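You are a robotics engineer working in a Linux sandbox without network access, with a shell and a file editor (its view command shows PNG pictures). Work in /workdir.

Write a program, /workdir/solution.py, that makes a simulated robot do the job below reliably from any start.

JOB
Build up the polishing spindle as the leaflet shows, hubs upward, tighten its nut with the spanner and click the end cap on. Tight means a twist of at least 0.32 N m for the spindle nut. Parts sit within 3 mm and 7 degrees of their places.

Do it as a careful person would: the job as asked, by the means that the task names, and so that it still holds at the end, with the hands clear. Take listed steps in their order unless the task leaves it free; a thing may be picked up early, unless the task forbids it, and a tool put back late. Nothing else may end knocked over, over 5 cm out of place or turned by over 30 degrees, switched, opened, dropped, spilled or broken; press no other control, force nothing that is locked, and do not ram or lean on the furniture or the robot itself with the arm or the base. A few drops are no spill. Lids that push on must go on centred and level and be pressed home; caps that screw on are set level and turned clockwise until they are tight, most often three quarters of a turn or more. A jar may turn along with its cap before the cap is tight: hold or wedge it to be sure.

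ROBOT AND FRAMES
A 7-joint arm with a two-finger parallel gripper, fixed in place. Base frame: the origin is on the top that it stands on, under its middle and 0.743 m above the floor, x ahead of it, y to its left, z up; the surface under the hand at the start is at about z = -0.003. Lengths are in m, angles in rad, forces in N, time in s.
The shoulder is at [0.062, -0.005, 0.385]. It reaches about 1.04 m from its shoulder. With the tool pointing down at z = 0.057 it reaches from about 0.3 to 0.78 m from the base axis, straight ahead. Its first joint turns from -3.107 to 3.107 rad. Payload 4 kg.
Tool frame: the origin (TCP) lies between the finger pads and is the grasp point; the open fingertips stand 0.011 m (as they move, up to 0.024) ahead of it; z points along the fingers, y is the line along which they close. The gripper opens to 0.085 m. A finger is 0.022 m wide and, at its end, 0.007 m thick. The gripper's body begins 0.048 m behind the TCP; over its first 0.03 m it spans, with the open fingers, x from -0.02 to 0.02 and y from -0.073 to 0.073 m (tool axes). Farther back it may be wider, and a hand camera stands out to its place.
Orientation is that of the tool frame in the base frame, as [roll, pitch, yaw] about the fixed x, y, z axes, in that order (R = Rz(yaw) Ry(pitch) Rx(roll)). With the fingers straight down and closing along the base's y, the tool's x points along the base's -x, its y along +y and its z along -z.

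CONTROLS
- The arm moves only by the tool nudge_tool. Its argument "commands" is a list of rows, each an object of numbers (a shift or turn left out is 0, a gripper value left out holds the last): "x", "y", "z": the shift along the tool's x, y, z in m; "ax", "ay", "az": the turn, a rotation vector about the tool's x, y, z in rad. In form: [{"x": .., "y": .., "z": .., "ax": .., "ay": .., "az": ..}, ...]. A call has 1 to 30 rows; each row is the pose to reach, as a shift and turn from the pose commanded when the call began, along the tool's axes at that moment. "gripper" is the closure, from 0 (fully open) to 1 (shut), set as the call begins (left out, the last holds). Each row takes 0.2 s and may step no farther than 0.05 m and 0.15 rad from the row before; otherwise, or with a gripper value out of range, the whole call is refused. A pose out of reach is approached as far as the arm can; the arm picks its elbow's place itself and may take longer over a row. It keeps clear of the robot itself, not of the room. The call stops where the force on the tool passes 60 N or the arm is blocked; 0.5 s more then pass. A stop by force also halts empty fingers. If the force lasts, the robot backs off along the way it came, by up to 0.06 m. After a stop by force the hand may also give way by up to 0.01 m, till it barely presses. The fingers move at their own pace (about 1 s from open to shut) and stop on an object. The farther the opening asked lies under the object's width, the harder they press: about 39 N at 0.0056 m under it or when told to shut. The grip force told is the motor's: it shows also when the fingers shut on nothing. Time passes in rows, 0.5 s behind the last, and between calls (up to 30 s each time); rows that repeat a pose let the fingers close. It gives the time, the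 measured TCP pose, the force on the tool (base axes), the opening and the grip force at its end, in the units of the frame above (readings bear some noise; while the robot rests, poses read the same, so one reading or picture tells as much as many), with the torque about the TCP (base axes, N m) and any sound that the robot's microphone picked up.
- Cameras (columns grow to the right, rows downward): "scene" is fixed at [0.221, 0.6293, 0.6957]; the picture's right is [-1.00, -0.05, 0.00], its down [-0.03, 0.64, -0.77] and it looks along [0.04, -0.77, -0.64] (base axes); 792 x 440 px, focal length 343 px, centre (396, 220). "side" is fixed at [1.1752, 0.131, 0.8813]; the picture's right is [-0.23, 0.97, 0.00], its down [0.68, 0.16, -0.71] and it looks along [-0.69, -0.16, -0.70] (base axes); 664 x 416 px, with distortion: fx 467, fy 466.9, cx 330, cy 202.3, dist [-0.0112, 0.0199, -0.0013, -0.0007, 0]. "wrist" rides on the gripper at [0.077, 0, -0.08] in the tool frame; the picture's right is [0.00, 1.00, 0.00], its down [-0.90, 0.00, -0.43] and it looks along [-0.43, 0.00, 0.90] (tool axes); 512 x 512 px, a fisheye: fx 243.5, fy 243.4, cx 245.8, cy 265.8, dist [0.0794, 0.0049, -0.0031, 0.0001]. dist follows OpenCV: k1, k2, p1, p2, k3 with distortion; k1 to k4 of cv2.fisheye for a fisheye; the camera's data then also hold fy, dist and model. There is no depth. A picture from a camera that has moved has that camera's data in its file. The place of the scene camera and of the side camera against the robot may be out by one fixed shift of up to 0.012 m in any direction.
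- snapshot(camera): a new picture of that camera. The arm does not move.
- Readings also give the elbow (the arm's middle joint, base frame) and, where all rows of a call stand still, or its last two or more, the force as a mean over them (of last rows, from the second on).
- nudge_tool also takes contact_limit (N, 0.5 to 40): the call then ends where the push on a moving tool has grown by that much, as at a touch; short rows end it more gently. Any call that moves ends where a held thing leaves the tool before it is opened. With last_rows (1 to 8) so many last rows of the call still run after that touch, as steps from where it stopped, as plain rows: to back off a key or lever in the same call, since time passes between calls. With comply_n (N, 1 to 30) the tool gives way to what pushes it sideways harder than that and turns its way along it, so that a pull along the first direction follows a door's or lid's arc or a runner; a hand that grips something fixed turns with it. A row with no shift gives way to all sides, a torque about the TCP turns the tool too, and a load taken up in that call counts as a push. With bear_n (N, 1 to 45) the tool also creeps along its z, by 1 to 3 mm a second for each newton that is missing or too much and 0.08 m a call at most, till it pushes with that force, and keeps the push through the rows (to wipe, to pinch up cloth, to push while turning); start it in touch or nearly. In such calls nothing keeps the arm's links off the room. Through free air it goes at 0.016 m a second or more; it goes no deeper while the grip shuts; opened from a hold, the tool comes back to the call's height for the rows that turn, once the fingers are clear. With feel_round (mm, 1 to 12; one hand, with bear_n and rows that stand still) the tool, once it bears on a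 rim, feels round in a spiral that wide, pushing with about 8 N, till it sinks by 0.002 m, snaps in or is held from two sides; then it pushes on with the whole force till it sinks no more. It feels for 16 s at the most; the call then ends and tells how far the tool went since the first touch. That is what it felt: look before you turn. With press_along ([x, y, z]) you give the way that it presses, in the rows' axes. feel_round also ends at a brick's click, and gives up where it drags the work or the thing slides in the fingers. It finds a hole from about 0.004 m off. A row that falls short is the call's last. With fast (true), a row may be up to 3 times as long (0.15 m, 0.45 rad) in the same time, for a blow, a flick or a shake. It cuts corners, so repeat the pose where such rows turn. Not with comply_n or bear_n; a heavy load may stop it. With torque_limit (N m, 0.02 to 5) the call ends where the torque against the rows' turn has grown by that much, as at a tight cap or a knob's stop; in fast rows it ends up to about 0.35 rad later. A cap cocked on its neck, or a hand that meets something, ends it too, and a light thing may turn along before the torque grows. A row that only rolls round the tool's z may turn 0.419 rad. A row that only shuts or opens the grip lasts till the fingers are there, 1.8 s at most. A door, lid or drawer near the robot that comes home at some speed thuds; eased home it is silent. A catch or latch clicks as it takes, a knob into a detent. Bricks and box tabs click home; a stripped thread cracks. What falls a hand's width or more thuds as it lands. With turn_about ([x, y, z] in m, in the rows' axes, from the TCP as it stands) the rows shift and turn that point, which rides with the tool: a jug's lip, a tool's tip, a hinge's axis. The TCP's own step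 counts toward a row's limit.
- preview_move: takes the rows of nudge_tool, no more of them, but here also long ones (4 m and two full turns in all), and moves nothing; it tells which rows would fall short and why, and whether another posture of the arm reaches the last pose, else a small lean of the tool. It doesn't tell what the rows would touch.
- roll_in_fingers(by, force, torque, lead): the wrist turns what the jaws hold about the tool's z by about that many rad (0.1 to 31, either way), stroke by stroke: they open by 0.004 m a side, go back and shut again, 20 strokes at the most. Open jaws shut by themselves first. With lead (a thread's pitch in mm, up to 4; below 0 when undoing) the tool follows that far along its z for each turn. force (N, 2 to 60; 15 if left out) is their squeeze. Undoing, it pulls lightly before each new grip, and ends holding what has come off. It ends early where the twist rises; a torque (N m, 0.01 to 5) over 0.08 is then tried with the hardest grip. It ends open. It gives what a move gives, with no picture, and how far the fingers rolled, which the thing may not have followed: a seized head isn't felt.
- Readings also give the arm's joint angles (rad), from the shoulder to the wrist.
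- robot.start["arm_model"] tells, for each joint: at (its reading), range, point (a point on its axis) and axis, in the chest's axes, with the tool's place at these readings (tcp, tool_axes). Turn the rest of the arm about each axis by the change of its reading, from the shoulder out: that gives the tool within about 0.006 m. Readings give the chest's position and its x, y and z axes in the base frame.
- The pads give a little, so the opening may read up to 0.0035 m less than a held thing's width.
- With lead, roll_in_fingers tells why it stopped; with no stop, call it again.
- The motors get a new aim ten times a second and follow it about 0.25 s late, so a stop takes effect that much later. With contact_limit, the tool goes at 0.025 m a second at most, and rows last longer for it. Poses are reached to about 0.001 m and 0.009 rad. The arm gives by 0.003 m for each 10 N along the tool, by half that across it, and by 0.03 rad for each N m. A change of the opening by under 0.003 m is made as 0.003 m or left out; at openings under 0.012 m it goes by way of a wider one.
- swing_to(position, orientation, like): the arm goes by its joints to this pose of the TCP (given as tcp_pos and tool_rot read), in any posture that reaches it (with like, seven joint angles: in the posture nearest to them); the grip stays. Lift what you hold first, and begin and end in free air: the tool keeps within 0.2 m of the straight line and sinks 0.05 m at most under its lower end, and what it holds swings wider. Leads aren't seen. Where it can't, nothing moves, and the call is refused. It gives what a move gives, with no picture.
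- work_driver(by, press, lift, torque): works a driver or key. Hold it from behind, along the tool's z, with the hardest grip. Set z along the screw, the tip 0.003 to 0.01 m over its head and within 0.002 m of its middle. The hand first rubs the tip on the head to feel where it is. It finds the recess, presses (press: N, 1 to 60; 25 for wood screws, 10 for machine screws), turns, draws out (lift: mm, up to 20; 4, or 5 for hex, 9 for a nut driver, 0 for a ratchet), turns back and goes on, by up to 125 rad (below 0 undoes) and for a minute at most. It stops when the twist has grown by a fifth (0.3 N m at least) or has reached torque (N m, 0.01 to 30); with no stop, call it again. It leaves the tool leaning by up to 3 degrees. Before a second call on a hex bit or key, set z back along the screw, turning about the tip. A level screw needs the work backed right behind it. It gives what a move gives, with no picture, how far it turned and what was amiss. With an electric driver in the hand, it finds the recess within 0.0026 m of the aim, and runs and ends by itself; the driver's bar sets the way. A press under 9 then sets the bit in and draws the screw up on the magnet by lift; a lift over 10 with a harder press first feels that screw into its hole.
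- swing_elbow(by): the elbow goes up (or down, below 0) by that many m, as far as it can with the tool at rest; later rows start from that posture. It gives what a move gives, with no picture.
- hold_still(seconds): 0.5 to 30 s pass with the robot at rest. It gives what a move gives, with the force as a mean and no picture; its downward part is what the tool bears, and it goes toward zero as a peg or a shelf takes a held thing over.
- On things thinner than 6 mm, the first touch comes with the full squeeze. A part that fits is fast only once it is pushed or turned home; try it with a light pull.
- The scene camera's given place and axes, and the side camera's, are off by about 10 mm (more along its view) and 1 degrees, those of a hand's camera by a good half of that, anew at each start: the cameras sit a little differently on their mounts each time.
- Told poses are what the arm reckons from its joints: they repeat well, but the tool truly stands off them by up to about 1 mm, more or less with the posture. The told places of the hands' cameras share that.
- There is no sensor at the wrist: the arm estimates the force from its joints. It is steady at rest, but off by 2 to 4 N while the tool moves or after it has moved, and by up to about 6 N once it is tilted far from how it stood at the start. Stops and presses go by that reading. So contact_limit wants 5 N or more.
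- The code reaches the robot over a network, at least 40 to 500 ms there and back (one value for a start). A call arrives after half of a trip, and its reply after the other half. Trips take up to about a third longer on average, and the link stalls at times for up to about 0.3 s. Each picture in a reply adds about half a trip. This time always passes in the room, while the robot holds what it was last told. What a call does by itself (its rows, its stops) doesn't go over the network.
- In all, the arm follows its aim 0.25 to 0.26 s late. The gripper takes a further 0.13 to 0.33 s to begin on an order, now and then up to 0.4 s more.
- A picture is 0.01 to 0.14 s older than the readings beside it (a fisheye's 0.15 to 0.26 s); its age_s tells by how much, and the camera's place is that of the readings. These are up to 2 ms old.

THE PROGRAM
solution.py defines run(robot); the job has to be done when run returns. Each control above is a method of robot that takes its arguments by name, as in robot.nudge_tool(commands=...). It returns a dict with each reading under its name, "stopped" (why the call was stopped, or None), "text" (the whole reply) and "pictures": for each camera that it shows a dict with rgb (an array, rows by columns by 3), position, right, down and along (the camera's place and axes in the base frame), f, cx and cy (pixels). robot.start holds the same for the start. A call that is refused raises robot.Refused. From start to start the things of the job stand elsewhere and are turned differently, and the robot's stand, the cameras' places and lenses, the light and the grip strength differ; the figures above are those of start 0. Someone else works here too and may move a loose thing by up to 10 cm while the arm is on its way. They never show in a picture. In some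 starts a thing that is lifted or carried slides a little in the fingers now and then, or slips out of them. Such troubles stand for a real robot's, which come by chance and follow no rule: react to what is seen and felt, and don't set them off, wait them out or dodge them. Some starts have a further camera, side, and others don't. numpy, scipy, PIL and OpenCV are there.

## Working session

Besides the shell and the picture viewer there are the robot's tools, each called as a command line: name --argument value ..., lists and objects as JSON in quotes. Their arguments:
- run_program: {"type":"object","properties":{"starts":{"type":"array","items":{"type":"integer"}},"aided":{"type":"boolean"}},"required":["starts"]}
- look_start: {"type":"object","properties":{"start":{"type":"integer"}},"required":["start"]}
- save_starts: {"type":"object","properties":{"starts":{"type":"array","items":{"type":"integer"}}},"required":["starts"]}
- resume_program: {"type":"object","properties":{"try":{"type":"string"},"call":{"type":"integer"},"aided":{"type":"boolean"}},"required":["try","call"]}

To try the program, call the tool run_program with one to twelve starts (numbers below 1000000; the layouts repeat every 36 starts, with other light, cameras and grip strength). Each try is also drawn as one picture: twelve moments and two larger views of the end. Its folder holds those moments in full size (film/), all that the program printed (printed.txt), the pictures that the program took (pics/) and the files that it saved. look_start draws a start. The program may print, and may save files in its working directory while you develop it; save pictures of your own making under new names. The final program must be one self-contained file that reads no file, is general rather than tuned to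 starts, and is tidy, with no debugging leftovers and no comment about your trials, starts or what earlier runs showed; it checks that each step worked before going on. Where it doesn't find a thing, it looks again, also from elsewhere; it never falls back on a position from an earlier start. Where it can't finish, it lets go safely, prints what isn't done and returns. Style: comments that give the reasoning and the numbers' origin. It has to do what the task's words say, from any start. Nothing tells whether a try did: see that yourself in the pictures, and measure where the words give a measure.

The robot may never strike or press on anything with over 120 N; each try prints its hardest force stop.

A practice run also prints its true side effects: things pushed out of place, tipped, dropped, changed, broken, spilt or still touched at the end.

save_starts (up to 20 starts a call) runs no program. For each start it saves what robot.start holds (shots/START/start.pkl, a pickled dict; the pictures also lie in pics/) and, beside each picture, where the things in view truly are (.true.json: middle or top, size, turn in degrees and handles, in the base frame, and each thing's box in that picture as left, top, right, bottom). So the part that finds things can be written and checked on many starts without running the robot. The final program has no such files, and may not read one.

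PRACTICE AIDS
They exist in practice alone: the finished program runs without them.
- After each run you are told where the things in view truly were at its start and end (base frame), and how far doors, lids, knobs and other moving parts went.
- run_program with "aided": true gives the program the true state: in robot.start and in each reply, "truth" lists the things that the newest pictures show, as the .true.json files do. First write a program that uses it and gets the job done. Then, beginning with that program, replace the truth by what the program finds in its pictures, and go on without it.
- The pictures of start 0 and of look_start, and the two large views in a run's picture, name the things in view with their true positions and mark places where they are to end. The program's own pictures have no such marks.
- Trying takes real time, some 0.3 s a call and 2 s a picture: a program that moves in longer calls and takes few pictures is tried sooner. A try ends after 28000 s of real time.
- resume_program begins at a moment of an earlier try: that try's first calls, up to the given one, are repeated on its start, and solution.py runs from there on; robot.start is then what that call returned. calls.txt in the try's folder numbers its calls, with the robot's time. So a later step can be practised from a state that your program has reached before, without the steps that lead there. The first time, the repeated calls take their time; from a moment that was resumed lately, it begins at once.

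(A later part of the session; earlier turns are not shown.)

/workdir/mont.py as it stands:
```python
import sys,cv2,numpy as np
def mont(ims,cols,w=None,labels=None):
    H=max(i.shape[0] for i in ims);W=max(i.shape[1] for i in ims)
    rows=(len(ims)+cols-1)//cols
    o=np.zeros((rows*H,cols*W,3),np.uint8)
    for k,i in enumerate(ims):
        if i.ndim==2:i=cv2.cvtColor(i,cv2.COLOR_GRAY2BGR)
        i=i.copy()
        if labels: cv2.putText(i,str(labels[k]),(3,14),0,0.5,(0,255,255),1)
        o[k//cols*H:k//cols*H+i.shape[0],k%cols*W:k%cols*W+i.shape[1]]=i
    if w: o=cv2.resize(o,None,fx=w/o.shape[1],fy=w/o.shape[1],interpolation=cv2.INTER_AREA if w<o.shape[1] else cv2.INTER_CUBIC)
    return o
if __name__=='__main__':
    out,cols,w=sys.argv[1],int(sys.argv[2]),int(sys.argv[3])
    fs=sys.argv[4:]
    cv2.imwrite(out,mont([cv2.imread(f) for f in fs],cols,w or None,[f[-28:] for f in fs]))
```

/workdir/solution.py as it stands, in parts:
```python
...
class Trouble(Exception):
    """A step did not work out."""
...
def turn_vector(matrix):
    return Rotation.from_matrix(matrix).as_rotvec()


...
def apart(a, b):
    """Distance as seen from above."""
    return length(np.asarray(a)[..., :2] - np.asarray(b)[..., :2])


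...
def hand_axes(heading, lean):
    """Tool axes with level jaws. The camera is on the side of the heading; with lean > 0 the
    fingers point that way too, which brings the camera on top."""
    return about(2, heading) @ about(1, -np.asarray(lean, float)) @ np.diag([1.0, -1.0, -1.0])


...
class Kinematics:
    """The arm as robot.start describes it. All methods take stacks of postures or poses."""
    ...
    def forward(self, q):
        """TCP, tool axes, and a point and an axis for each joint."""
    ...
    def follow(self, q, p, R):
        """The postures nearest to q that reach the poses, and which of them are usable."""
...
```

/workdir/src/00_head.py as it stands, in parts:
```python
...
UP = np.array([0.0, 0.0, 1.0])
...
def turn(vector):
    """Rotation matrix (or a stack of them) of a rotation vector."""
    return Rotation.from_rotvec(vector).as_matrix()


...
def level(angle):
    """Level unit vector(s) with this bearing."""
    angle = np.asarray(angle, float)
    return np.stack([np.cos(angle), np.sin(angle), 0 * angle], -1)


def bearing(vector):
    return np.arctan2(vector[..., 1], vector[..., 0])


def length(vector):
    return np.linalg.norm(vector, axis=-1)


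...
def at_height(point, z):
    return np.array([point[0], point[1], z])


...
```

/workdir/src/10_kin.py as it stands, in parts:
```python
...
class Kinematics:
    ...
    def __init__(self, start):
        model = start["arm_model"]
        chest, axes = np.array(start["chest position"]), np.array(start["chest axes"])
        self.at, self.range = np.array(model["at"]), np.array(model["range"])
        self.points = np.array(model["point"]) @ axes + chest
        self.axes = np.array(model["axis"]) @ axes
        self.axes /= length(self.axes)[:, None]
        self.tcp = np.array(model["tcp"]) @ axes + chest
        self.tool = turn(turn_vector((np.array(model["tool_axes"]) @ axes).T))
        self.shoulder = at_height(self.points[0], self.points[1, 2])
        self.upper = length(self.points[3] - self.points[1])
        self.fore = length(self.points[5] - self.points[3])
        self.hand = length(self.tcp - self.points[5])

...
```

```bash
cd /workdir/src; cat > 05_things.py <<'E'
# ---------------------------------------------------------------- the things

# radius, height: the top face, which is also where the part is gripped (a wheel's hub).
# rim, rim_height: the widest part. tint: the top's colour against the bench, see View.
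Kind = namedtuple("Kind", "name radius height rim rim_height tint")
COLLAR = Kind("shaft collar", 0.018, 0.012, 0.018, 0.012, (-1.0, -0.15, -0.2))
FLANGE = Kind("flange", 0.025, 0.009, 0.025, 0.009, (0.54, -0.15, -0.2))
SPACER = Kind("spacer", 0.0115, 0.018, 0.0115, 0.018, (0.25, 0.03, 0.62))
WASHER = Kind("thrust washer", 0.0145, 0.008, 0.0145, 0.008, (-0.04, 0.09, 0.66))
FELT = Kind("felt wheel", 0.017, 0.028, 0.048, 0.016, (0.43, 0.07, 0.13))
BRUSH = Kind("brush wheel", 0.018, 0.028, 0.05, 0.016, (-0.09, 0.83, -0.14))
MOP = Kind("mop wheel", 0.018, 0.028, 0.05, 0.016, (-0.04, -0.49, -0.7))
NUT = Kind("spindle nut", 0.0095, 0.010, 0.011, 0.010, (0.15, -0.12, -0.17))
CAP = Kind("end cap", 0.011, 0.019, 0.011, 0.019, (0.0, 0.68, 0.38))
BORE = 0.0064

# Steps 2 to 14 of the leaflet; 15 is the nut and 16 the cap.
STACK = [COLLAR, FLANGE, FELT, FLANGE, SPACER, FLANGE, BRUSH, FLANGE, SPACER,
         FLANGE, MOP, FLANGE, WASHER]
KINDS = [COLLAR, FLANGE, SPACER, WASHER, FELT, BRUSH, MOP, NUT, CAP]


E
cat > 20_view.py <<'E'
# ---------------------------------------------------------------- pictures

def pixels(image, uv):
    """The image's values at (column, row) places of any shape."""
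    flat = np.asarray(uv, np.float32).reshape(len(uv), -1, 2)
    values = cv2.remap(image, flat, None, cv2.INTER_LINEAR)
    return values.reshape(uv.shape[:-1] + image.shape[2:])


class View:
    """A picture of the wrist camera.

    mount is the correction to the camera's told place (a shift and a rotation vector in its own
    axes). All views share the one array, so each calibration improves the older ones too.
    tint holds log brightness, log red/green and log green/blue, each less that of the bench's
    wood nearby, which takes out exposure, colour cast and uneven light."""

    def __init__(self, picture, mount):
        self.mount = mount
        self.told_place = np.array(picture["position"])
        self.told_axes = np.column_stack([picture[k] for k in ("right", "down", "along")])
        self.focal = np.array([picture["f"], picture["fy"]])
        self.centre = np.array([picture["cx"], picture["cy"]])
        self.dist = np.array(picture["dist"], float)
        rgb = cv2.GaussianBlur(np.asarray(picture["rgb"], np.float32), (0, 0), 0.7)
        v, u = np.indices(rgb.shape[:2]) - self.centre[::-1, None, None]
        self.lit = (np.hypot(u, v) < 1.14 * self.focal[0]).astype(np.float32)
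        # The open hand fills the picture from just below its middle, but for a gap.
        self.clear = self.lit * ((v < 25) | ((np.abs(u) < 55) & (v < 125)))

        log = np.log(rgb + 4)
        tint = np.dstack([log.mean(2), log[..., 0] - log[..., 1], log[..., 1] - log[..., 2]])
        smooth = cv2.GaussianBlur(tint, (0, 0), 1.2)
        # The finger links are a neutral grey; the wood is redder than they by this much.
        links = (v > 150) & (v < 215) & (np.abs(np.abs(u) - 135) < 30)
        hue = np.median(smooth[links], 0)[1:] + [0.145, 0.24]
        for width in (1.5, 1.0, 1.0):
            wood = (length((smooth[..., 1:] - hue) / [0.06, 0.09]) < width) & (self.lit > 0)
            if wood.sum() > 500:
                hue = np.median(smooth[wood], 0)[1:]
        usual = np.r_[np.median(tint[wood if wood.any() else links, 0]), hue].astype(np.float32)
        self.wood = wood.astype(np.float32)
        weight = cv2.blur(self.wood, (91, 91))[..., None] + 0.02
        local = usual + cv2.blur((tint - usual) * self.wood[..., None], (91, 91)) / weight
        self.tint = tint - local
        even = rgb / np.exp(usual[0])
        self.slope_u = cv2.Scharr(even, -1, 1, 0, scale=1 / 32)
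        self.slope_v = cv2.Scharr(even, -1, 0, 1, scale=1 / 32)

    @property
    def place(self):
        return self.told_place + self.told_axes @ self.mount[:3]

    @property
    def axes(self):
        return self.told_axes @ turn(self.mount[3:])

    def project(self, points):
        local = (points - self.place) @ self.axes
        off = length(local[..., :2]) + 1e-9
        angle = np.minimum(np.arctan2(off, local[..., 2]), 1.6)
        bent = angle * np.polyval(np.r_[self.dist[::-1], 1], angle ** 2)
        return self.centre + self.focal * local[..., :2] * (bent / off)[..., None]

    def ray(self, uv):
        flat = (np.asarray(uv, float) - self.centre) / self.focal
        angle = bent = length(flat) + 1e-9
        for _ in range(12):
            angle = bent / np.polyval(np.r_[self.dist[::-1], 1], angle ** 2)
        local = np.concatenate([flat * (np.sin(angle) / bent)[..., None], np.cos(angle)[..., None]], -1)
        return local @ self.axes.T

    def on_level(self, uv, z):
        """Where the pixels' rays meet the level plane at height z."""
        ray = self.ray(uv)
        return self.place + ray * (z - self.place[2]) / np.minimum(ray[..., 2:], -1e-3)

    def pixel_size(self, points):
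        """How much of a level surface at these points one pixel covers, at worst."""
        way = self.place - points
        return length(way) ** 2 / np.maximum(way[..., 2], 1e-3) / self.focal[0]

    def sees(self, points):
        return pixels(self.clear, self.project(np.atleast_2d(points))) > 0.5

    def likeness(self, tint, spread=None):
        """1 where a pixel has this tint, falling to 0 well before that of the wood."""
        if spread is None:
            hue = 0.045 + 0.22 * np.hypot(*tint[1:])
            spread = (0.35, hue, hue)
        off = (self.tint - np.float32(tint)) / np.float32(spread)
        return np.exp(-0.5 * (off ** 2).sum(2)) * self.lit

    def edge(self, uv, normal):
        """How strongly the colour changes across the normals."""
        return length(pixels(self.slope_u, uv) * normal[..., :1] + pixels(self.slope_v, uv) * normal[..., 1:])

    def match(self, centre, outline, reach):
        """Lay an outline (points about centre, and their tangents) on the picture's edges.

        It is tried at every shift within reach (m), then fitted to a fraction of a pixel.
        Gives centre's pixel, the size against the expected one, and the share that lies on edges."""
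        points, tangents = outline
        middle, uv = self.project(centre), self.project(centre + points)
        along = self.project(centre + points + 1e-4 * tangents) - uv
        normal = along[:, ::-1] * [1, -1] / length(along)[:, None]
        n = int(np.ceil(reach * self.focal[0] / length(centre - self.place)))
        shifts = np.mgrid[-n:n + 1, -n:n + 1].reshape(2, -1).T
        votes = self.edge(uv + shifts[:, None], normal)
        shift = shifts[(votes / (votes + 0.12)).sum(1).argmax()]

        steps = np.arange(-2, 2.01, 0.25)
        rows = np.arange(len(uv))
        effect = np.column_stack([normal, ((uv - middle) * normal).sum(1)])
        fit = np.r_[shift, 0.0]
        for _ in range(2):
            now = uv + fit[:2] + fit[2] * (uv - middle)
            profile = self.edge(now[:, None] + steps[:, None] * normal[:, None], normal[:, None])
            peak = profile.argmax(1)
            crest = np.maximum(profile - 0.75 * profile[rows, peak, None], 0) + 1e-9
            crest *= np.abs(steps - steps[peak, None]) <= 1
            found = (crest * steps).sum(1) / crest.sum(1)
            sure = np.minimum(profile[rows, peak] / 0.1, 1) ** 2 * (np.abs(steps[peak]) < 2)
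            change = np.zeros(3)
            for scatter in (1.5, 0.8, 0.5, 0.5):
                weight = sure / (1 + ((found - effect @ change) / scatter) ** 2)
                change = np.linalg.solve(effect.T * weight @ effect + np.diag([0.05, 0.05, 20]),
                                         effect.T * weight @ found)
            fit += change
        return Match(middle + fit[:2], 1 + fit[2], weight.mean())


Match = namedtuple("Match", "pixel size share")


def circle(radius, count=48, z=0.0):
    angles = np.arange(count) * 2 * np.pi / count
    return radius * level(angles) + z * UP, level(angles + np.pi / 2)


def hexagon(half_width, angle):
    """A nut's flats; angle is the bearing that one of them faces."""
    faces = np.repeat(angle + np.arange(6) * np.pi / 3, 6)
    along = np.tile(np.linspace(-0.42, 0.42, 6), 6)[:, None]
    tangents = level(faces + np.pi / 2)
    return half_width * (level(faces) + along * tangents), tangents


def joined(*outlines):
    return tuple(np.vstack(side) for side in zip(*outlines))


def grid(centre, half, step, z):
    """A level square of points; rows run along y and columns along x."""
    ticks = np.arange(-int(half / step), int(half / step) + 1) * step
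    x, y = np.meshgrid(centre[0] + ticks, centre[1] + ticks)
    return np.dstack([x, y, np.full_like(x, z)])


def ring_mean(image, inner, outer, step):
    """Mean of a top view over a ring about each of its points."""
    r = length(grid((0, 0), outer + step, step, 0))
    kernel = np.clip((outer - r) / step + 0.5, 0, 1) * np.clip((r - inner) / step + 0.5, 0, 1)
    return cv2.filter2D(image, -1, kernel / kernel.sum())


E
cat > ../dev/lib.py <<'E'
import glob,pickle,json,sys,time
sys.path.insert(0,'/workdir')
from mont import mont
for _f in sorted(glob.glob('/workdir/src/*.py')): exec(compile(open(_f).read(),_f,'exec'))
np.set_printoptions(suppress=True,precision=4,linewidth=200)
def pic(path):
    d=json.load(open(path[:-4]+'.json')); d['rgb']=cv2.imread(path)[...,::-1].copy(); return d
def mkview(p,mount):
    v=View(p,mount); v.bgr=np.ascontiguousarray(p['rgb'][...,::-1]); return v
def ortho(v,c,half,step,z=None):
    uv=v.project(grid(c,half,step,c[2] if z is None else z)).astype(np.float32)
    return cv2.remap(v.bgr,uv,None,cv2.INTER_CUBIC)
E
cd ../dev; cat > t1.py <<'E'
from lib import *
mount=np.zeros(6)
L=pickle.load(open('../runs/008_start0/log.pkl','rb'))
T=L[0][1]['truth']; V=[mkview(l[2],mount) for l in L]
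L4=pickle.load(open('../runs/004_start0/log.pkl','rb')); N={l[0]:mkview(l[1]['pictures']['wrist'],mount) for l in L4 if 'wrist' in l[1]['pictures']}
V+=[N[k] for k in ('sp0','sp1','sp2','sp3','cap','fl')]
F=np.array([at_height(t['centre'],.006) for t in T if t['name']=='flange'])
for it in range(3):
    obs=[]
    for v in V:
        for j,p in enumerate(F if it==0 else P):
            if v.sees(p)[0] and v.pixel_size(p)<.0028:
                m=v.match(p,circle(.025),.015 if it==0 else .004)
                if m.share>.7: obs.append((v,j,m))
    def res(x):
        mount[:]=x[:6]; P=np.c_[x[7:].reshape(-1,2),np.full(6,x[6])]
        return np.concatenate([(v.project(P[j])-m.pixel)*length(P[j]-v.place)/243.5*1e3 for v,j,m in obs])
    r=least_squares(res,np.r_[mount,.006,F[:,:2].ravel()],x_scale=.001,loss='soft_l1'); x=r.x; res(x); P=np.c_[x[7:].reshape(-1,2),np.full(6,x[6])]
    print(len(obs),mount,x[6],r.fun.std(),((P-F)*1e3).round(1)[:,:2].ravel(),np.median([m.size for _,_,m in obs]))
e=r.fun.reshape(-1,2)
for v in V: print(np.mean([e[i] for i,o in enumerate(obs) if o[0] is v],0).round(2),end=' ')
if __name__=='__main__':
    g=lambda n:[t['centre'] for t in T if t['name']==n]
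    ims=[ortho(N['sp2'],g('mop wheel')[0],.06,.0003,.025),ortho(N['sp1'],g('brush wheel')[0],.06,.0003,.025),ortho(N['sp1'],g('felt wheel')[0],.06,.0003,.025),ortho(N['sp1'],[.436,.035],.08,.0004,.008),ortho(N['sp3'],[.436,.035],.08,.0004,.008),ortho(N['span0'],[.129,.289],.12,.0006,.013),ortho(N['span1'],[.129,.289],.12,.0006,.013),ortho(N['nut'],[.345,.385],.02,.0001,.0065)]
    cv2.imwrite('../tmp/a.png',mont(ims,4))
E
python t1.py
```

```text
45 [ 0.0064 -0.007   0.0018  0.0018  0.0096  0.0024] 0.004423704203127298 0.36567717280759315 [-0.5  0.5 -0.4  0.2 -1.3  0.5 -1.1  0.3 -0.5  0.2 -0.9 -0.1] 1.0491437420530378
48 [ 0.0065 -0.0077  0.0018  0.0005  0.0096  0.0024] 0.00420499778759854 0.40264059958222903 [-0.4  0.5 -0.3  0.1 -1.3  0.5 -1.1  0.3 -0.5  0.2 -0.9 -0.1] 1.0437695597047107
48 [ 0.0065 -0.0077  0.0018  0.0004  0.0096  0.0025] 0.004206494381821759 0.4036778339470999 [-0.4  0.5 -0.3  0.1 -1.3  0.5 -1.1  0.3 -0.5  0.2 -0.9 -0.1] 1.0440483725535625
[0.   0.26] [-0.16 -0.01] [0.09 0.3 ] [ 0.06 -0.07] [-0.02  0.12] [ 0.23 -0.  ] [-0.48  0.03] [ 0.3  -0.48] [-0.33 -0.21] [0.33 0.53] [-1.11 -0.4 ] [-0.13 -1.34] [0.67 0.35] 
```

View /workdir/tmp/a.png

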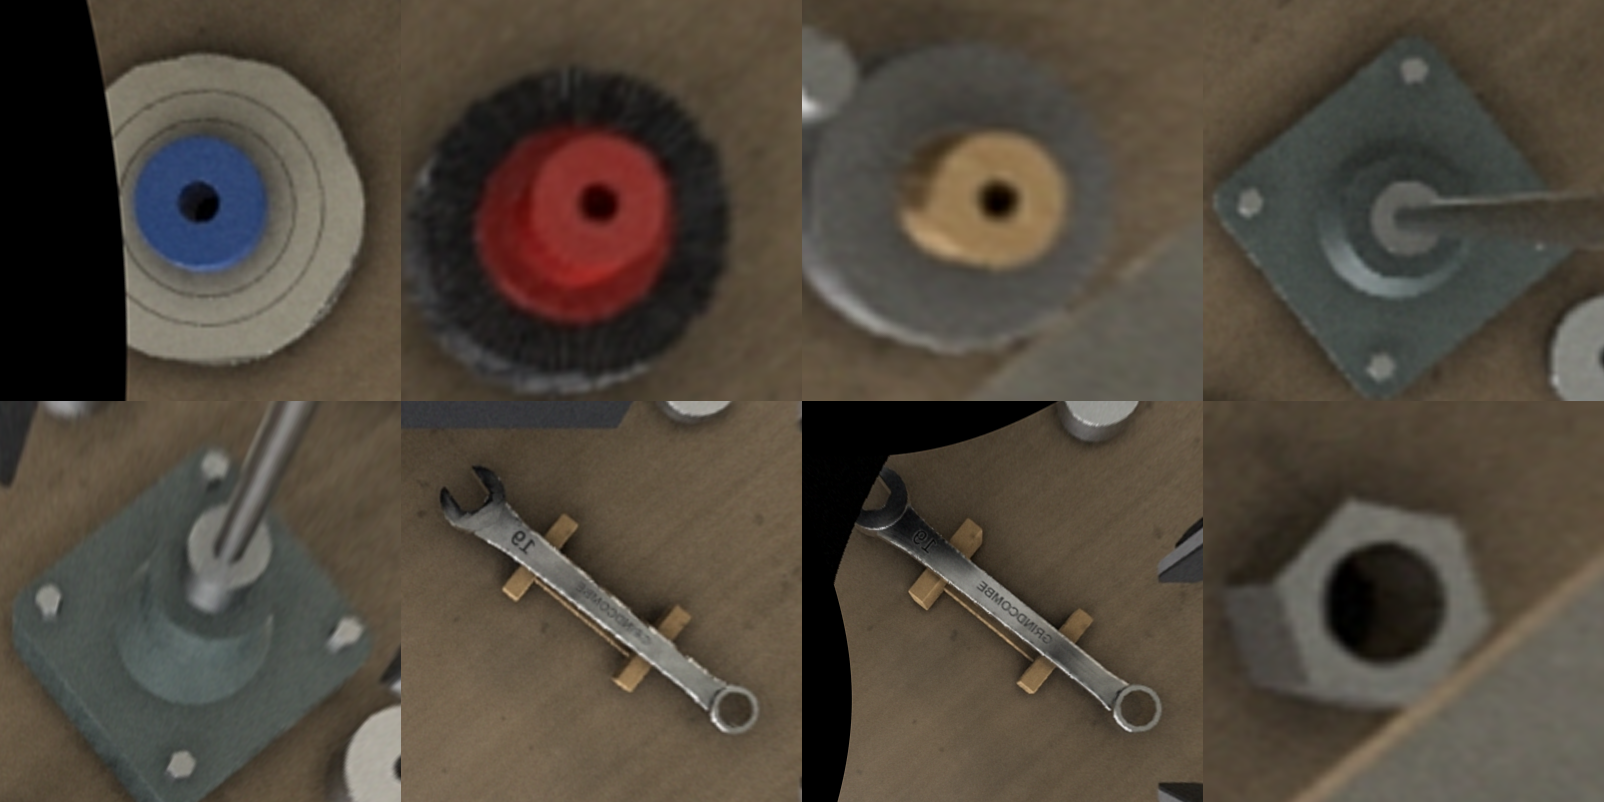

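```bash
cd /workdir/dev; sed -i 's/circle(.025)/joined(circle(.026),circle(.0064,24))/' t1.py; cat > t2.py <<'E'
from t1 import *
print()
# bolts
B=np.array([[.436+(x-200)*.0004,.035+(y-200)*.0004,.01] for x,y in [(210,70),(47,202),(177,367),(340,235)]])
for b in B:
    obs=[(v,m) for v in V if v.sees(b)[0] and v.pixel_size(b)<.002 for m in [v.match(b,circle(.0052,24),.004)] if m.share>.6]
    r=least_squares(lambda p:np.concatenate([v.project(p)-m.pixel for v,m in obs]),b,loss='soft_l1',x_scale=.001); b[:]=r.x; print(len(obs),b,r.fun.std())
c=B.mean(0);print(c)
def side(v,c,z0,z1,half,step):
    u=level(bearing(c-v.place)+np.pi/2)
    S,Z=np.meshgrid(np.arange(-half,half,step),np.arange(z1,z0,-step))
    im=cv2.remap(v.bgr,v.project(at_height(c,0)+S[...,None]*u+Z[...,None]*UP).astype(np.float32),None,cv2.INTER_CUBIC)
    for z in np.arange(np.ceil(z0*100)/100,z1,.01): y=int((z1-z)/step); cv2.line(im,(0,y),(60,y),(0,255,0)); cv2.putText(im,'%.2f'%z,(0,y-2),0,.4,(0,255,0))
    im[::4,im.shape[1]//2]=(0,0,255)
    return im
if __name__=='__main__':
    cv2.imwrite('../tmp/a.png',mont([side(N['sp2'],c,.195,.265,.02,.00012),side(N['sp1'],c,.195,.265,.02,.00012),side(N['sp3'],c,-.01,.06,.02,.00012),side(N['cap'],c,-.01,.06,.02,.00012)],4))
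E
python t2.py
```

```text
38 [ 0.0064 -0.0073  0.002   0.0014  0.0098  0.0025] 0.004180003030262061 0.38395572047039167 [-0.4  0.5 -0.4  0.2 -1.2  0.4 -1.2  0.3 -0.5  0.2 -0.7 -0.1] 1.0047921367736805
46 [ 0.0065 -0.0079  0.0019  0.0002  0.0095  0.0025] 0.004078336784449855 0.4077311154445974 [-0.4  0.5 -0.3  0.1 -1.3  0.5 -1.1  0.3 -0.5  0.3 -0.9 -0.2] 1.0004542946227237
46 [ 0.0065 -0.0079  0.0019  0.0002  0.0095  0.0025] 0.0040812232278058845 0.40859561260259414 [-0.4  0.5 -0.3  0.1 -1.3  0.5 -1.1  0.3 -0.5  0.3 -0.9 -0.2] 1.00080779108276
[0.01 0.25] [-0.15  0.09] [0.17 0.36] [ 0.08 -0.02] [-0.02  0.14] [ 0.19 -0.02] [-0.48  0.04] [ 0.29 -0.47] [-0.34 -0.19] [0.33 0.5 ] [-1.12 -0.42] [-0.11 -1.31] [0.66 0.4 ] 
6 [ 0.4397 -0.0171  0.0083] 0.18251479444576946
7 [0.3747 0.0359 0.0087] 0.43114545123299486
8 [0.4271 0.1014 0.009 ] 0.3277034006132981
4 [0.4925 0.0492 0.0098] 0.28040900757129633
[0.4335 0.0424 0.009 ]
```

View /workdir/tmp/a.png

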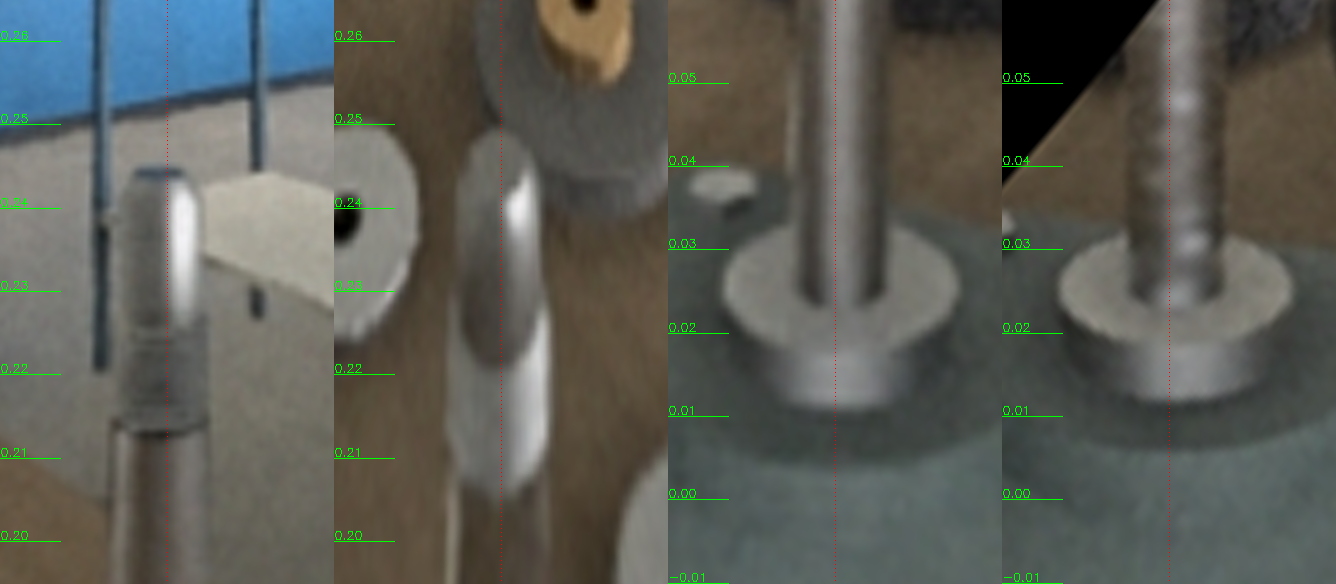

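```bash
cd /workdir/src; cat > 05_things.py <<'E'
# ---------------------------------------------------------------- the things
# Sizes and colours of the kit, as measured in calibrated pictures of the wrist camera.

# radius, height: the top face, whose side is where the part is gripped (a wheel's hub).
# rim, rim_height: the widest portion. tint: the top's colour against the bench, see View.
Kind = namedtuple("Kind", "name radius height rim rim_height tint")
COLLAR = Kind("shaft collar", 0.019, 0.012, 0.019, 0.012, (-1.0, -0.15, -0.2))
FLANGE = Kind("flange", 0.026, 0.009, 0.026, 0.009, (0.54, -0.15, -0.2))
SPACER = Kind("spacer", 0.012, 0.018, 0.012, 0.018, (0.25, 0.03, 0.62))
WASHER = Kind("thrust washer", 0.015, 0.008, 0.015, 0.008, (-0.04, 0.09, 0.66))
FELT = Kind("felt wheel", 0.02, 0.028, 0.048, 0.016, (0.43, 0.07, 0.13))
BRUSH = Kind("brush wheel", 0.02, 0.028, 0.05, 0.016, (-0.09, 0.83, -0.14))
MOP = Kind("mop wheel", 0.02, 0.028, 0.05, 0.016, (-0.04, -0.49, -0.7))
NUT = Kind("spindle nut", 0.0095, 0.010, 0.011, 0.010, (0.15, -0.12, -0.17))
CAP = Kind("end cap", 0.011, 0.019, 0.011, 0.019, (0.0, 0.68, 0.38))
KINDS = [COLLAR, FLANGE, SPACER, WASHER, FELT, BRUSH, MOP, NUT, CAP]
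WHEELS = [FELT, BRUSH, MOP]
BORE = 0.0064

# Steps 2 to 14 of the leaflet; 15 is the nut and 16 the cap.
STACK = [COLLAR, FLANGE, FELT, FLANGE, SPACER, FLANGE, BRUSH, FLANGE, SPACER,
         FLANGE, MOP, FLANGE, WASHER]

# The spindle, with heights over the bench.
PLATE_HALF, PLATE_TOP = 0.055, 0.010
BOLT_CIRCLE, BOLT_TOP = 0.0594, 0.014
SEAT_RADIUS, SEAT = 0.014, 0.030
THREAD_TOP, TIP = 0.233, 0.248

# The leaflet is a board that leans back from its lower edge.
BOARD_HALF, BOARD_TOP, BOARD_LEAN = 0.21, 0.265, 0.55


class Part:
    """A loose part; place is the middle of its underside."""

    def __init__(self, kind, place, angle=0.0):
        self.kind, self.place, self.angle = kind, np.array(place, float), angle


E
cat > 12_hand.py <<'E'
def fingertip(opening):
    """How far the fingertips stand ahead of the TCP (found by touching a flat top)."""
    return np.interp(opening, [0, 0.017, 0.034, 0.051, 0.060, 0.0685, 0.0853],
                     [0.0238, 0.0242, 0.0233, 0.0210, 0.0191, 0.0168, 0.0108])


def box_of_balls(x, y, z, radius):
    """Balls (x, y, z, radius) that fill a box with these spans."""
    def ticks(low, high):
        if high - low <= 2 * radius:
            return [(low + high) / 2]
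        return np.linspace(low + radius, high - radius, int(np.ceil((high - low) / (2 * radius))))
    return np.array([(a, b, c, radius) for a in ticks(*x) for b in ticks(*y) for c in ticks(*z)])


def hand_balls(opening):
    """The hand's outline in tool axes."""
    y, tip = opening / 2, fingertip(opening)
    finger = np.vstack([
        box_of_balls((-0.011, 0.011), (y, y + 0.008), (tip - 0.03, tip), 0.004),
        box_of_balls((-0.008, 0.008), (y + 0.004, y + 0.014), (tip - 0.04, tip - 0.006), 0.005),
        box_of_balls((-0.018, 0.018), (y, y + 0.03), (tip - 0.06, tip - 0.038), 0.011),
        box_of_balls((-0.02, 0.02), (0, 0.063 + y / 4), (-0.09, -0.04), 0.013)])
    return np.vstack([
        finger, finger * [1, -1, 1, 1],
        box_of_balls((-0.056, -0.032), (-0.02, 0.02), (-0.113, -0.075), 0.007),   # rear box
        box_of_balls((0.035, 0.078), (-0.047, 0.047), (-0.162, -0.133), 0.015),   # wrist module
        [(0.083, 0, -0.092, 0.018), (0.055, 0, -0.105, 0.013)],                   # camera, bracket
        [(0, 0, z, 0.043) for z in np.arange(-0.125, -0.3, -0.03)]])


class Arm:
    """The robot's controls, with poses in the base frame."""

    def __init__(self, robot):
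        self.robot = robot
        self.kin = Kinematics(robot.start)
        self.reply = robot.start
        self.aim, self.aim_axes = self.place, self.axes

    @property
    def place(self):
        return np.array(self.reply["tcp_pos"])

    @property
    def axes(self):
        return Rotation.from_euler("xyz", self.reply["tool_rot"]).as_matrix()

    @property
    def joints(self):
        return np.array(self.reply["joint angles"])

    @property
    def opening(self):
        return self.reply["opening"]

    @property
    def force(self):
        return np.array(self.reply.get("mean force", self.reply["wrist_force"]))

    def call(self, control, **arguments):
        """A control after which the tool's aim is simply where it stands."""
        self.reply = getattr(self.robot, control)(**arguments)
        self.aim, self.aim_axes = self.place, self.axes
        return self.reply

    def through(self, poses, **options):
        """Run one row for each pose; tells whether it got to the end."""
        for first in range(0, len(poses), 30):
            batch = poses[first:first + 30]
            rows = [dict(zip(("x", "y", "z", "ax", "ay", "az"),
                             np.r_[(p - self.aim) @ self.aim_axes, turn_vector(self.aim_axes.T @ R)].tolist()))
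                    for p, R in batch]
            reply = self.call("nudge_tool", commands=rows, **options)
            if reply["stopped"] or "out of reach" in reply["text"]:
                return False
            if "comply_n" not in options and "bear_n" not in options:
                self.aim, self.aim_axes = batch[-1]
        return True

    def line(self, place, axes=None, step=0.02, rest=0, **options):
        """Go straight to a pose, and stand there for rest rows."""
        way = np.asarray(place, float) - self.aim
        swing = turn_vector(self.aim_axes.T @ (self.aim_axes if axes is None else axes))
        count = int(max(length(way) / step, length(swing) / 0.1)) + 1
        shares = np.minimum(np.arange(1, count + 1 + rest) / count, 1)
        return self.through([(self.aim + s * way, self.aim_axes @ turn(s * swing)) for s in shares], **options)

    def shift(self, way, **options):
        return self.line(self.aim + way, **options)

    def jaws(self, opening):
        self.line(self.aim, gripper=float(np.clip(1 - opening / 0.0855, 0, 1)))

    def rest(self):
        self.reply = self.robot.hold_still(seconds=0.5)

    def swing(self, q, splits=3):
        """Go straight through joint space, in pieces where swing_to won't take it whole."""
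        start = self.joints
        tcp, tool, _, _ = self.kin.forward(np.linspace(start, q, 9))
        direct = length(tcp - np.linspace(tcp[0], tcp[-1], 9)).max() < 0.15
        if direct or not splits:
            try:
                reply = self.call("swing_to", position=tcp[-1].tolist(), like=q.tolist(),
                                  orientation=Rotation.from_matrix(tool[-1]).as_euler("xyz").tolist())
            except self.robot.Refused as refusal:
                if not splits:
                    raise Trouble(f"the arm refuses a swing: {refusal}")
            else:
                if reply["stopped"]:
                    raise Trouble(f"a swing ended early: {reply['stopped']}")
                self.aim, self.aim_axes = tcp[-1], tool[-1]
                return
        self.swing((start + q) / 2, splits - 1)
        self.swing(q, splits - 1)


E
cat > 40_room.py <<'E'
# ---------------------------------------------------------------- room to move

def solid(centre, half, top, angle=0.0, rounding=0.0, bottom=-1.0):
    """An upright box, or with half = (0, 0) and a rounding, a cylinder."""
    return (centre[0], centre[1], half[0], half[1], angle, rounding, bottom, top)


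# The robot's own stand: plate, pedestal, pole and the column up to the shoulder.
STAND = [solid((0.02, 0.038), (0.107, 0.175), 0.113, bottom=0.07),
         solid((0.04, 0), (0, 0), 0.08, rounding=0.1),
         solid((-0.05, 0.17), (0, 0), 2.0, rounding=0.04)]
COLUMN = solid((0.06, 0), (0, 0), 0.44, rounding=0.06)


def gaps(balls, solids):
    """Least distance between each set of balls (sets, balls, 4) and the solids."""
    least = np.full(len(balls), 1.0)
    x, y, z, radius = np.float32(balls).transpose(2, 0, 1)
    for cx, cy, half_x, half_y, angle, rounding, bottom, top in np.float32(solids):
        c, s = np.cos(angle), np.sin(angle)
        u = np.abs((x - cx) * c + (y - cy) * s) - half_x
        v = np.abs((y - cy) * c - (x - cx) * s) - half_y
        beside = np.hypot(np.maximum(u, 0), np.maximum(v, 0)) - rounding
        over = np.maximum(z - top, bottom - z)
        least = np.minimum(least, (np.hypot(np.maximum(beside, 0), np.maximum(over, 0)) - radius).min(1))
    return least


def placed(balls, p, R):
    """Balls given in tool axes, at each of the tool's poses."""
    centres = p[:, None] + balls[:, :3] @ R.transpose(0, 2, 1)
    return np.dstack([centres, np.broadcast_to(balls[:, 3], centres.shape[:2])])


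class Room:
    """What stands where, and ways for the arm between these things."""

    def __init__(self, kin):
        self.kin = kin
        self.z = -0.005            # the bench lies within a centimetre under the base's origin
        self.parts = []
        self.spindle = None        # foot of its axis
        self.plate_angle = 0.0
        self.stack = []            # kinds that are on it
        self.spanner = None        # middle and bearing of its ring
        self.board = None          # middle of the leaflet's lower edge and bearing of its back
        self.walls = []            # (outward normal, offset)
        self.edges = []            # the same for the bench's four sides
        self.random = np.random.default_rng(0)

    @property
    def stack_top(self):
        return self.spindle[2] + SEAT + sum(kind.height for kind in self.stack)

    def solids(self, but=None, shaft=True):
        def disc(place, radius, top):
            return solid(place, (0, 0), top, rounding=radius)

        found = list(STAND)
        for part in self.parts:
            if part is not but:
                found.append(disc(part.place, part.kind.rim, part.place[2] + part.kind.rim_height))
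                if part.kind in WHEELS:
                    found.append(disc(part.place, part.kind.radius, part.place[2] + part.kind.height))
        if self.spindle is not None:
            found.append(solid(self.spindle, (PLATE_HALF - 0.008,) * 2, self.z + BOLT_TOP, self.plate_angle, 0.008))
            if shaft:
                found.append(disc(self.spindle, 0.03, self.z + SEAT))
                found.append(disc(self.spindle, 0.006, self.z + TIP))
                tops = self.z + SEAT + np.cumsum([kind.height for kind in self.stack])
                found += [disc(self.spindle, rim, top) for rim, top in
                          {kind.rim: top for kind, top in zip(self.stack, tops)}.items()]
        if self.spanner is not None and self.spanner is not but:
            found.append(solid(self.spanner[0], (0.11, 0.005), self.z + 0.02, self.spanner[1], 0.016))
            found.append(solid(self.spanner[0], (0.051, 0.03), self.z + 0.012, self.spanner[1]))
        if self.board is not None:
            edge, back = self.board
            for top in np.linspace(0.045, BOARD_TOP, 6):     # steps that cover the slope
                front = (top - 0.045) * BOARD_LEAN - 0.01
                found.append(solid(edge + level(back) * (front + 0.2) / 2,
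                                   ((0.2 - front) / 2, BOARD_HALF + 0.015), self.z + top + 0.005, back))
        return found

    def hand_gap(self, p, R, balls, solids):
        return gaps(placed(balls, p, R), solids + [COLUMN])

    def arm_gap(self, q, solids):
        """Room round the links from the elbow to the wrist; the joints are the thick places."""
        points = self.kin.forward(q)[2]
        shares = np.linspace(0, 1, 9)
        centres = points[:, 3, None] + shares[:, None] * (points[:, 5] - points[:, 3])[:, None]
        radii = np.interp(shares, [0, 0.25, 0.5, 0.7, 1], [0.072, 0.065, 0.048, 0.045, 0.058])
        least = gaps(np.dstack([centres, np.broadcast_to(radii, centres.shape[:2])]), solids + [COLUMN])
        for normal, offset in self.walls + [(-UP, -self.z)]:
            least = np.minimum(least, (offset - centres @ normal - radii).min(1))
        return least

    def gap(self, q, balls, solids):
        """Room round the whole arm, with balls for the hand and what it holds."""
        p, R, _, _ = self.kin.forward(q)
        hand = placed(balls, p, R)
        least = np.minimum(self.arm_gap(q, solids), gaps(hand, solids + [COLUMN]))
        for normal, offset in self.walls + [(-UP, -self.z)]:
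            least = np.minimum(least, (offset - hand[..., :3] @ normal - hand[..., 3]).min(1))
        return least

    def inside_bench(self, points):
        """How far points lie inside the bench's outline."""
        return np.min([offset - points @ normal for normal, offset in self.edges] or
                      [np.ones(points.shape[:-1])], 0)

    def route(self, start, goal, balls, loaded=False):
        """Postures that lead from start to goal with room to spare, by up to two on the way."""
        kin, solids = self.kin, self.solids()
        ends = np.array([start, goal])
        end_places, end_gaps = kin.forward(ends)[0], self.gap(ends, balls, solids)

        def free(a, b, over_bench):
            rough = kin.forward(np.linspace(a, b, 8))[0]
            count = int(max(length(np.diff(rough, axis=0)).sum() / 0.015, np.abs(a - b).max() / 0.1)) + 3
            q = np.linspace(a, b, count)
            places = kin.forward(q)[0]
            if over_bench and self.inside_bench(places).min() < min(0.03, *self.inside_bench(end_places)) - 0.01:
                return False
            # 25 mm all round, except near an end that has less itself.
            wanted = np.minimum(0.025, (end_gaps - 0.004 - 0.15 * np.abs(end_gaps)
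                                        + 0.08 * length(places[:, None] - end_places)).min(1))
            return all((self.gap(q[part], balls, solids) > wanted[part]).all()
                       for part in (slice(2, None, 4), slice(None)))

        shares, heights = np.meshgrid([0, 0.3, 0.7, 1], [0.16, 0.31, 0.38, 0.48])
        seeds = start + shares.reshape(-1, 1) * (goal - start)
        p, R, _, _ = kin.forward(seeds)
        p[:, 2] = heights.ravel()
        wrist = p - kin.hand * R[:, :, 2] - kin.shoulder
        spare = np.sqrt(np.maximum((0.98 * (kin.upper + kin.fore)) ** 2 - wrist[:, 2] ** 2, 0.01))
        p -= level(bearing(wrist)) * np.maximum(length(wrist[:, :2]) - spare, 0)[:, None]
        raised = kin.follow(seeds, p, R)[0]
        for attempt, scatter in enumerate((0, 0.15, 0.3, 0, 0.2, 0.4, 0.6)):
            stops = np.clip(raised + self.random.normal(0, 1, raised.shape) * scatter,
                            kin.range[:, 0] + 0.1, kin.range[:, 1] - 0.1)
            nodes = np.vstack([ends, stops[self.gap(stops, balls, solids) > 0.025]])
            places = kin.forward(nodes)[0]
            cost = np.abs(nodes[:, None] - nodes).max(2) + 3 * length(places[:, None] - places) + 0.5
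            middle = range(2, len(nodes))
            ways = [(0, 1)] + [(0, a, 1) for a in middle] + [(0, a, b, 1) for a in middle for b in middle if a != b]
            known = {}
            for legs in sorted((list(zip(way, way[1:])) for way in ways), key=lambda legs: sum(cost[l] for l in legs)):
                if not all(known.get(leg, True) for leg in legs):
                    continue
                for a, b in legs:
                    if (a, b) not in known:
                        # What is carried stays over the bench where that can be done.
                        known[a, b] = free(nodes[a], nodes[b], loaded and attempt < 3)
                    if not known[a, b]:
                        break
                else:
                    return [nodes[b] for _, b in legs]
        raise Trouble("no clear way for the arm")

    def postures(self, p, R, others=()):
        """All usable postures for a stack of poses, from which the tool can also go straight to
        each of the stacks of places in others. Gives the poses' indices and the postures there."""
        index = np.tile(np.arange(len(p)), 2)
        q, good = (np.concatenate(both) for both in zip(*(self.kin.postures(p, R, w) for w in (1, -1))))
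        index, chain = index[good], q[good][:, None]
        for places in others:
            if not len(index):
                break
            q, good = self.kin.follow(chain[:, -1], places[index], R[index])
            good &= np.abs(q - chain[:, -1]).max(1) < 1.0
            index, chain = index[good], np.concatenate([chain, q[:, None]], 1)[good]
        return index, chain

    def strain(self, chain):
        """A cost for postures near the joints' ends."""
        margin = np.minimum(chain - self.kin.range[:, 0], self.kin.range[:, 1] - chain)
        return 4 * np.maximum(0.4 - margin, 0).sum(2).max(1)


E
cat > ../dev/e4.py <<'E'
import time
LEAN=np.radians(54)
def grip_point(lean,width):
    """Where the middle of a part's grip lies in tool axes (level of the pads' lowest corner)."""
    t=np.maximum(np.abs(lean),1e-6); h=.005
    ahead=(np.minimum(h/np.tan(t),.022*np.cos(t)-(h-.022*np.sin(t))*np.tan(t))-h*np.tan(t))/2
    s=np.where(lean<0,-1,1)
    return np.stack([s*(-.011+ahead*np.cos(t)),0*t,fingertip(width)+ahead*np.sin(t)],-1)
def say(a,tag):
    r=a.reply; extra=[l for l in r['text'].split('\n') if l.split(':')[0] not in ('t','tcp_pos','tool_rot','wrist_force','ft_torque','opening','grip_force','joint angles','elbow','chest position','chest axes','mean force')]
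    print(f"{tag} t={r['t']} p={r['tcp_pos']} F={r['wrist_force']} T={r['ft_torque']} o={r['opening']} g={r['grip_force']}",[e[:150] for e in extra])
def setup(robot):
    a=Arm(robot); room=Room(a.kin); room.z=-.0034
    room.spindle=np.array([.4338,.0422,room.z]); room.plate_angle=np.radians(6.4+45)
    room.spanner=(np.array([.129,.289,0]),np.radians(39)); room.board=(np.array([.49,-.34,0]),np.arctan2(-.85,-.53))
    return a,room
def goto(a,room,q,extra=None):
    b=hand_balls(a.opening); b=b if extra is None else np.vstack([b,extra]); t=time.time()
    w=room.route(a.joints,q,b); print(' route',len(w),round(time.time()-t,1))
    for x in w: a.swing(x)
def pick(a,room,part,leans,heads=np.radians(np.arange(0,360,10))):
    k=part.kind; w=2*k.radius-.002; wo=w+.018
    H,Ln=[x.ravel() for x in np.meshgrid(heads,leans)]
    R=hand_axes(H,Ln); floor=part.place+UP*((k.rim_height if k in WHEELS else 0)+.001)
    g=grip_point(Ln,w); p=floor-np.einsum('nij,nj->ni',R,g)
    hover=p+.03*UP-.03*R[:,:,2]
    i,ch=room.postures(hover,R,[p]); S=room.solids(part)
    hg=np.min([room.hand_gap(p[i]+s*(hover-p)[i],R[i],hand_balls(wo),S) for s in (0,.3,1)],0); ag=room.arm_gap(ch[:,1],S)
    cost=room.strain(ch)+300*np.maximum(.012-hg,0)+100*np.maximum(.03-ag,0)+.2*np.abs(ch[:,0]-a.joints).max(1)
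    b=cost.argmin(); j=i[b]; print(k.name,len(i),'head',np.degrees(H[j]).round(),'gaps',hg[b].round(3),ag[b].round(3),ch[b,1].round(2))
    a.jaws(wo); goto(a,room,ch[b,0]); a.rest(); a.robot.snapshot(camera='wrist')
    a.line(p[j]+.016*UP); a.line(p[j]-.012*UP,step=.003,contact_limit=6); say(a,' touch')
    z=a.place[2]+(fingertip(w)-fingertip(wo))*np.cos(Ln[j])+.001; print('  dz',z-p[j,2])
    a.line(at_height(p[j],z),R[j]); a.jaws(w-.008); say(a,' grip')
    held=(part.place+UP*(z-p[j,2])*(k not in WHEELS)-a.place)@a.axes; held[1]=0
    a.line(a.aim+.015*UP);a.line(hover[j]); say(a,' lifted')
    return held,Ln[j]
def thread(a,room,k,held,lean):
    H=np.radians(np.arange(0,360,10)); R=hand_axes(H,lean+0*H)
    top=room.spindle+UP*(TIP+.02)-R@held; low=at_height(room.spindle,room.stack_top)-R@held
    i,ch=room.postures(top,R,[(top+low)/2,low,low-.06*R[:,:,2]]); S=room.solids(shaft=False)
    hg=room.hand_gap(low[i],R[i],hand_balls(.07),S); ag=room.arm_gap(ch[:,2],S)
    cost=room.strain(ch)+300*np.maximum(.012-hg,0)+100*np.maximum(.03-ag,0)+.5*np.abs(ch[:,0]-a.joints).max(1)
    b=cost.argmin(); j=i[b]; print(' place head',np.degrees(H[j]).round(),ch[b,0].round(2),ch[b,2].round(2))
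    ex=np.array([np.r_[held+(level(t)*(k.rim-.008)+.008*UP)@R[j],.01] for t in np.arange(12)*np.pi/6])
    goto(a,room,ch[b,0],ex); a.line(top[j]-.014*UP,rest=2); say(a,' above');a.robot.snapshot(camera='wrist')
    a.line(low[j]-.005*UP,step=.01,contact_limit=10); say(a,' down'); print('  short',(a.place-low[j]).round(4),a.joints)
    return low[j],R[j]
def run(robot):
    a,room=setup(robot); KN={k.name:k for k in KINDS}
    room.parts=[Part(KN[t['name']],at_height(t['centre'],room.z),np.radians(t['yaw'])) for t in robot.start['truth'] if t['name'] in KN]
    for n,k in enumerate(STACK):
        part=max((p for p in room.parts if p.kind is k),key=lambda p:apart(p.place,a.kin.shoulder))
        held,lean=pick(a,room,part,[LEAN]); room.parts.remove(part)
        low,R=thread(a,room,k,held,lean)
        for _ in range(3):
            if a.place[2]-low[2]<.004: break
            a.line(at_height(a.aim,low[2]-.005),step=.01,contact_limit=14,comply_n=4); say(a,' down2'); print('  short',(a.place-low).round(4))
        robot.snapshot(camera='wrist')
        a.jaws(2*k.radius+.012); a.shift(-.06*R[:,2]); room.stack.append(k)
        r=robot.snapshot(camera='wrist'); print([(t['name'],t['centre'],t['foot_top_z'],t['tilt']) for t in r['truth'] if apart(t['centre'],room.spindle)<.03][-1:])
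E
cat *.py ../dev/e4.py > ../solution.py
```

```text
(no output)
```

run_program --starts '[0]' --aided true

```text
start 0: the program crashed; ended at 251 s after 156 calls; force stops 0; side effects: none; picture: runs/009_start0/film.png
truly, at the start (base frame, m): shaft collar middle [0.659, -0.07, 0.003], turned 132.0 degrees; flange middle [0.595, -0.012, 0.001], turned 62.0 degrees; felt wheel middle [0.647, 0.081, 0.011], turned -141.0 degrees; flange middle [0.357, 0.146, 0.001], turned 112.0 degrees; spacer middle [0.79, -0.134, 0.006], turned -130.0 degrees; flange middle [0.545, 0.182, 0.001], turned 144.0 degrees; brush wheel middle [0.536, -0.124, 0.011], turned 42.0 degrees; flange middle [0.194, 0.146, 0.001], turned 159.0 degrees; spacer middle [0.32, 0.236, 0.006], turned 6.0 degrees; flange middle [0.389, -0.089, 0.001], turned 172.0 degrees; mop wheel middle [0.228, -0.003, 0.011], turned -122.0 degrees; flange middle [0.523, 0.099, 0.001], turned -124.0 degrees; thrust washer middle [0.318, 0.051, 0.001], turned 163.0 degrees; spindle nut middle [0.345, 0.385, 0.001], turned 162.0 degrees; end cap middle [0.4, 0.197, 0.006], turned 102.0 degrees
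truly, at the end (base frame, m): shaft collar middle [0.434, 0.042, 0.033], turned -165.0 degrees; flange middle [0.434, 0.042, 0.043], turned 93.0 degrees; felt wheel middle [0.434, 0.042, 0.062], turned -112.0 degrees; flange middle [0.357, 0.146, 0.001], turned 112.0 degrees; spacer middle [0.434, 0.042, 0.094], turned -60.0 degrees; flange middle [0.434, 0.042, 0.08], turned 145.0 degrees; brush wheel middle [0.434, 0.042, 0.125], turned 44.0 degrees; flange middle [0.194, 0.146, 0.001], turned 159.0 degrees; spacer middle [0.32, 0.236, 0.006], turned 6.0 degrees; flange middle [0.419, -0.097, 0.001], turned 166.0 degrees; mop wheel middle [0.228, -0.003, 0.011], turned -122.0 degrees; flange middle [0.434, 0.042, 0.107], turned -135.0 degrees; thrust washer middle [0.318, 0.051, 0.001], turned 163.0 degrees; spindle nut middle [0.345, 0.385, 0.001], turned 162.0 degrees; end cap middle [0.4, 0.197, 0.006], turned 102.0 degrees; leaflet middle [0.445, -0.403, 0.129], turned 146.0 degrees
's z of: [4.014, -2.793]"]
 place head 260.0 [ 0.62  0.74  0.    1.57 -2.54 -1.6   0.55] [ 0.62  1.02  0.01  1.6  -2.53 -1.34  0.37]
 route 2 0.1
 above t=208.9 p=[0.4357, 0.0522, 0.2889] F=[3.2, 1.5, 0.4] T=[-0.06, 0.21, -0.11] o=0.0381 g=38.3 ["joints allow a turn about the tool's z of: [4.014, -2.967]"]
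 down t=215.6 p=[0.436, 0.0524, 0.1519] F=[1.9, 0.9, 1.1] T=[-0.03, 0.17, -0.07] o=0.0381 g=39.1 ["joints allow a turn about the tool's z of: [3.84, -3.142]", "stopped in row 15: the force on the tool changed by as much as was asked; the commanded pose now lies on the row's line, as far along as the tool got"]
  short [0.0004 0.0001 0.0015] [ 0.597  1.021 -0.033  1.597 -2.501 -1.365  0.354]
[('flange', [0.434, 0.042, 0.107], [0.102, 0.111], 0)]
flange 40 head 120.0 gaps 0.035 0.043 [-0.6   1.34 -0.01  1.32  2.78 -1.39 -0.21]
 route 3 0.1
 touch t=245.2 p=[0.3934, -0.0966, 0.0156] F=[-1.1, -0.3, 1.5] T=[-0.14, -0.02, 0.23] o=0.0676 g=0.1 ["joints allow a turn about the tool's z of: [3.316, -3.491]", "stopped in row 10: the force on the tool changed by as much as was asked; the commanded pose now lies on the row's line, as far along as the tool got"]
  dz 0.00014649693628716182
 grip t=247.4 p=[0.3936, -0.0968, 0.019] F=[-0.4, -0.5, -0.4] T=[0.04, 0.06, -0.02] o=0.0521 g=33.2 ["joints allow a turn about the tool's z of: [3.316, -3.491]"]
 lifted t=249.3 p=[0.4051, -0.1183, 0.0664] F=[-0.5, -1.1, -1.4] T=[0.12, 0.05, -0.22] o=0.0521 g=33.1 ["joints allow a turn about the tool's z of: [3.316, -3.491]"]
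 place head 120.0 [-0.35  0.8   0.    1.5   2.59 -1.64 -0.5 ] [-0.35  1.02  0.    1.52  2.59 -1.43 -0.37]
 route 2 0.0
Traceback (most recent call last):
  File "solution.py", line 687, in run
    low,R=thread(a,room,k,held,lean)
          ~~~~~~^^^^^^^^^^^^^^^^^^^^
  File "solution.py", line 678, in thread
    goto(a,room,ch[b,0],ex); a.line(top[j]-.014*UP,rest=2); say(a,' above');a.robot.snapshot(camera='wrist')
    ~~~~^^^^^^^^^^^^^^^^^^^
  File "solution.py", line 652, in goto
    for x in w: a.swing(x)
                ~~~~~~~^^^
  File "solution.py", line 280, in swing
    raise Trouble(f"a swing ended early: {reply['stopped']}")
<run_path>.Trouble: a swing ended early: the held thing left the tool; the commanded pose is now the measured one
```

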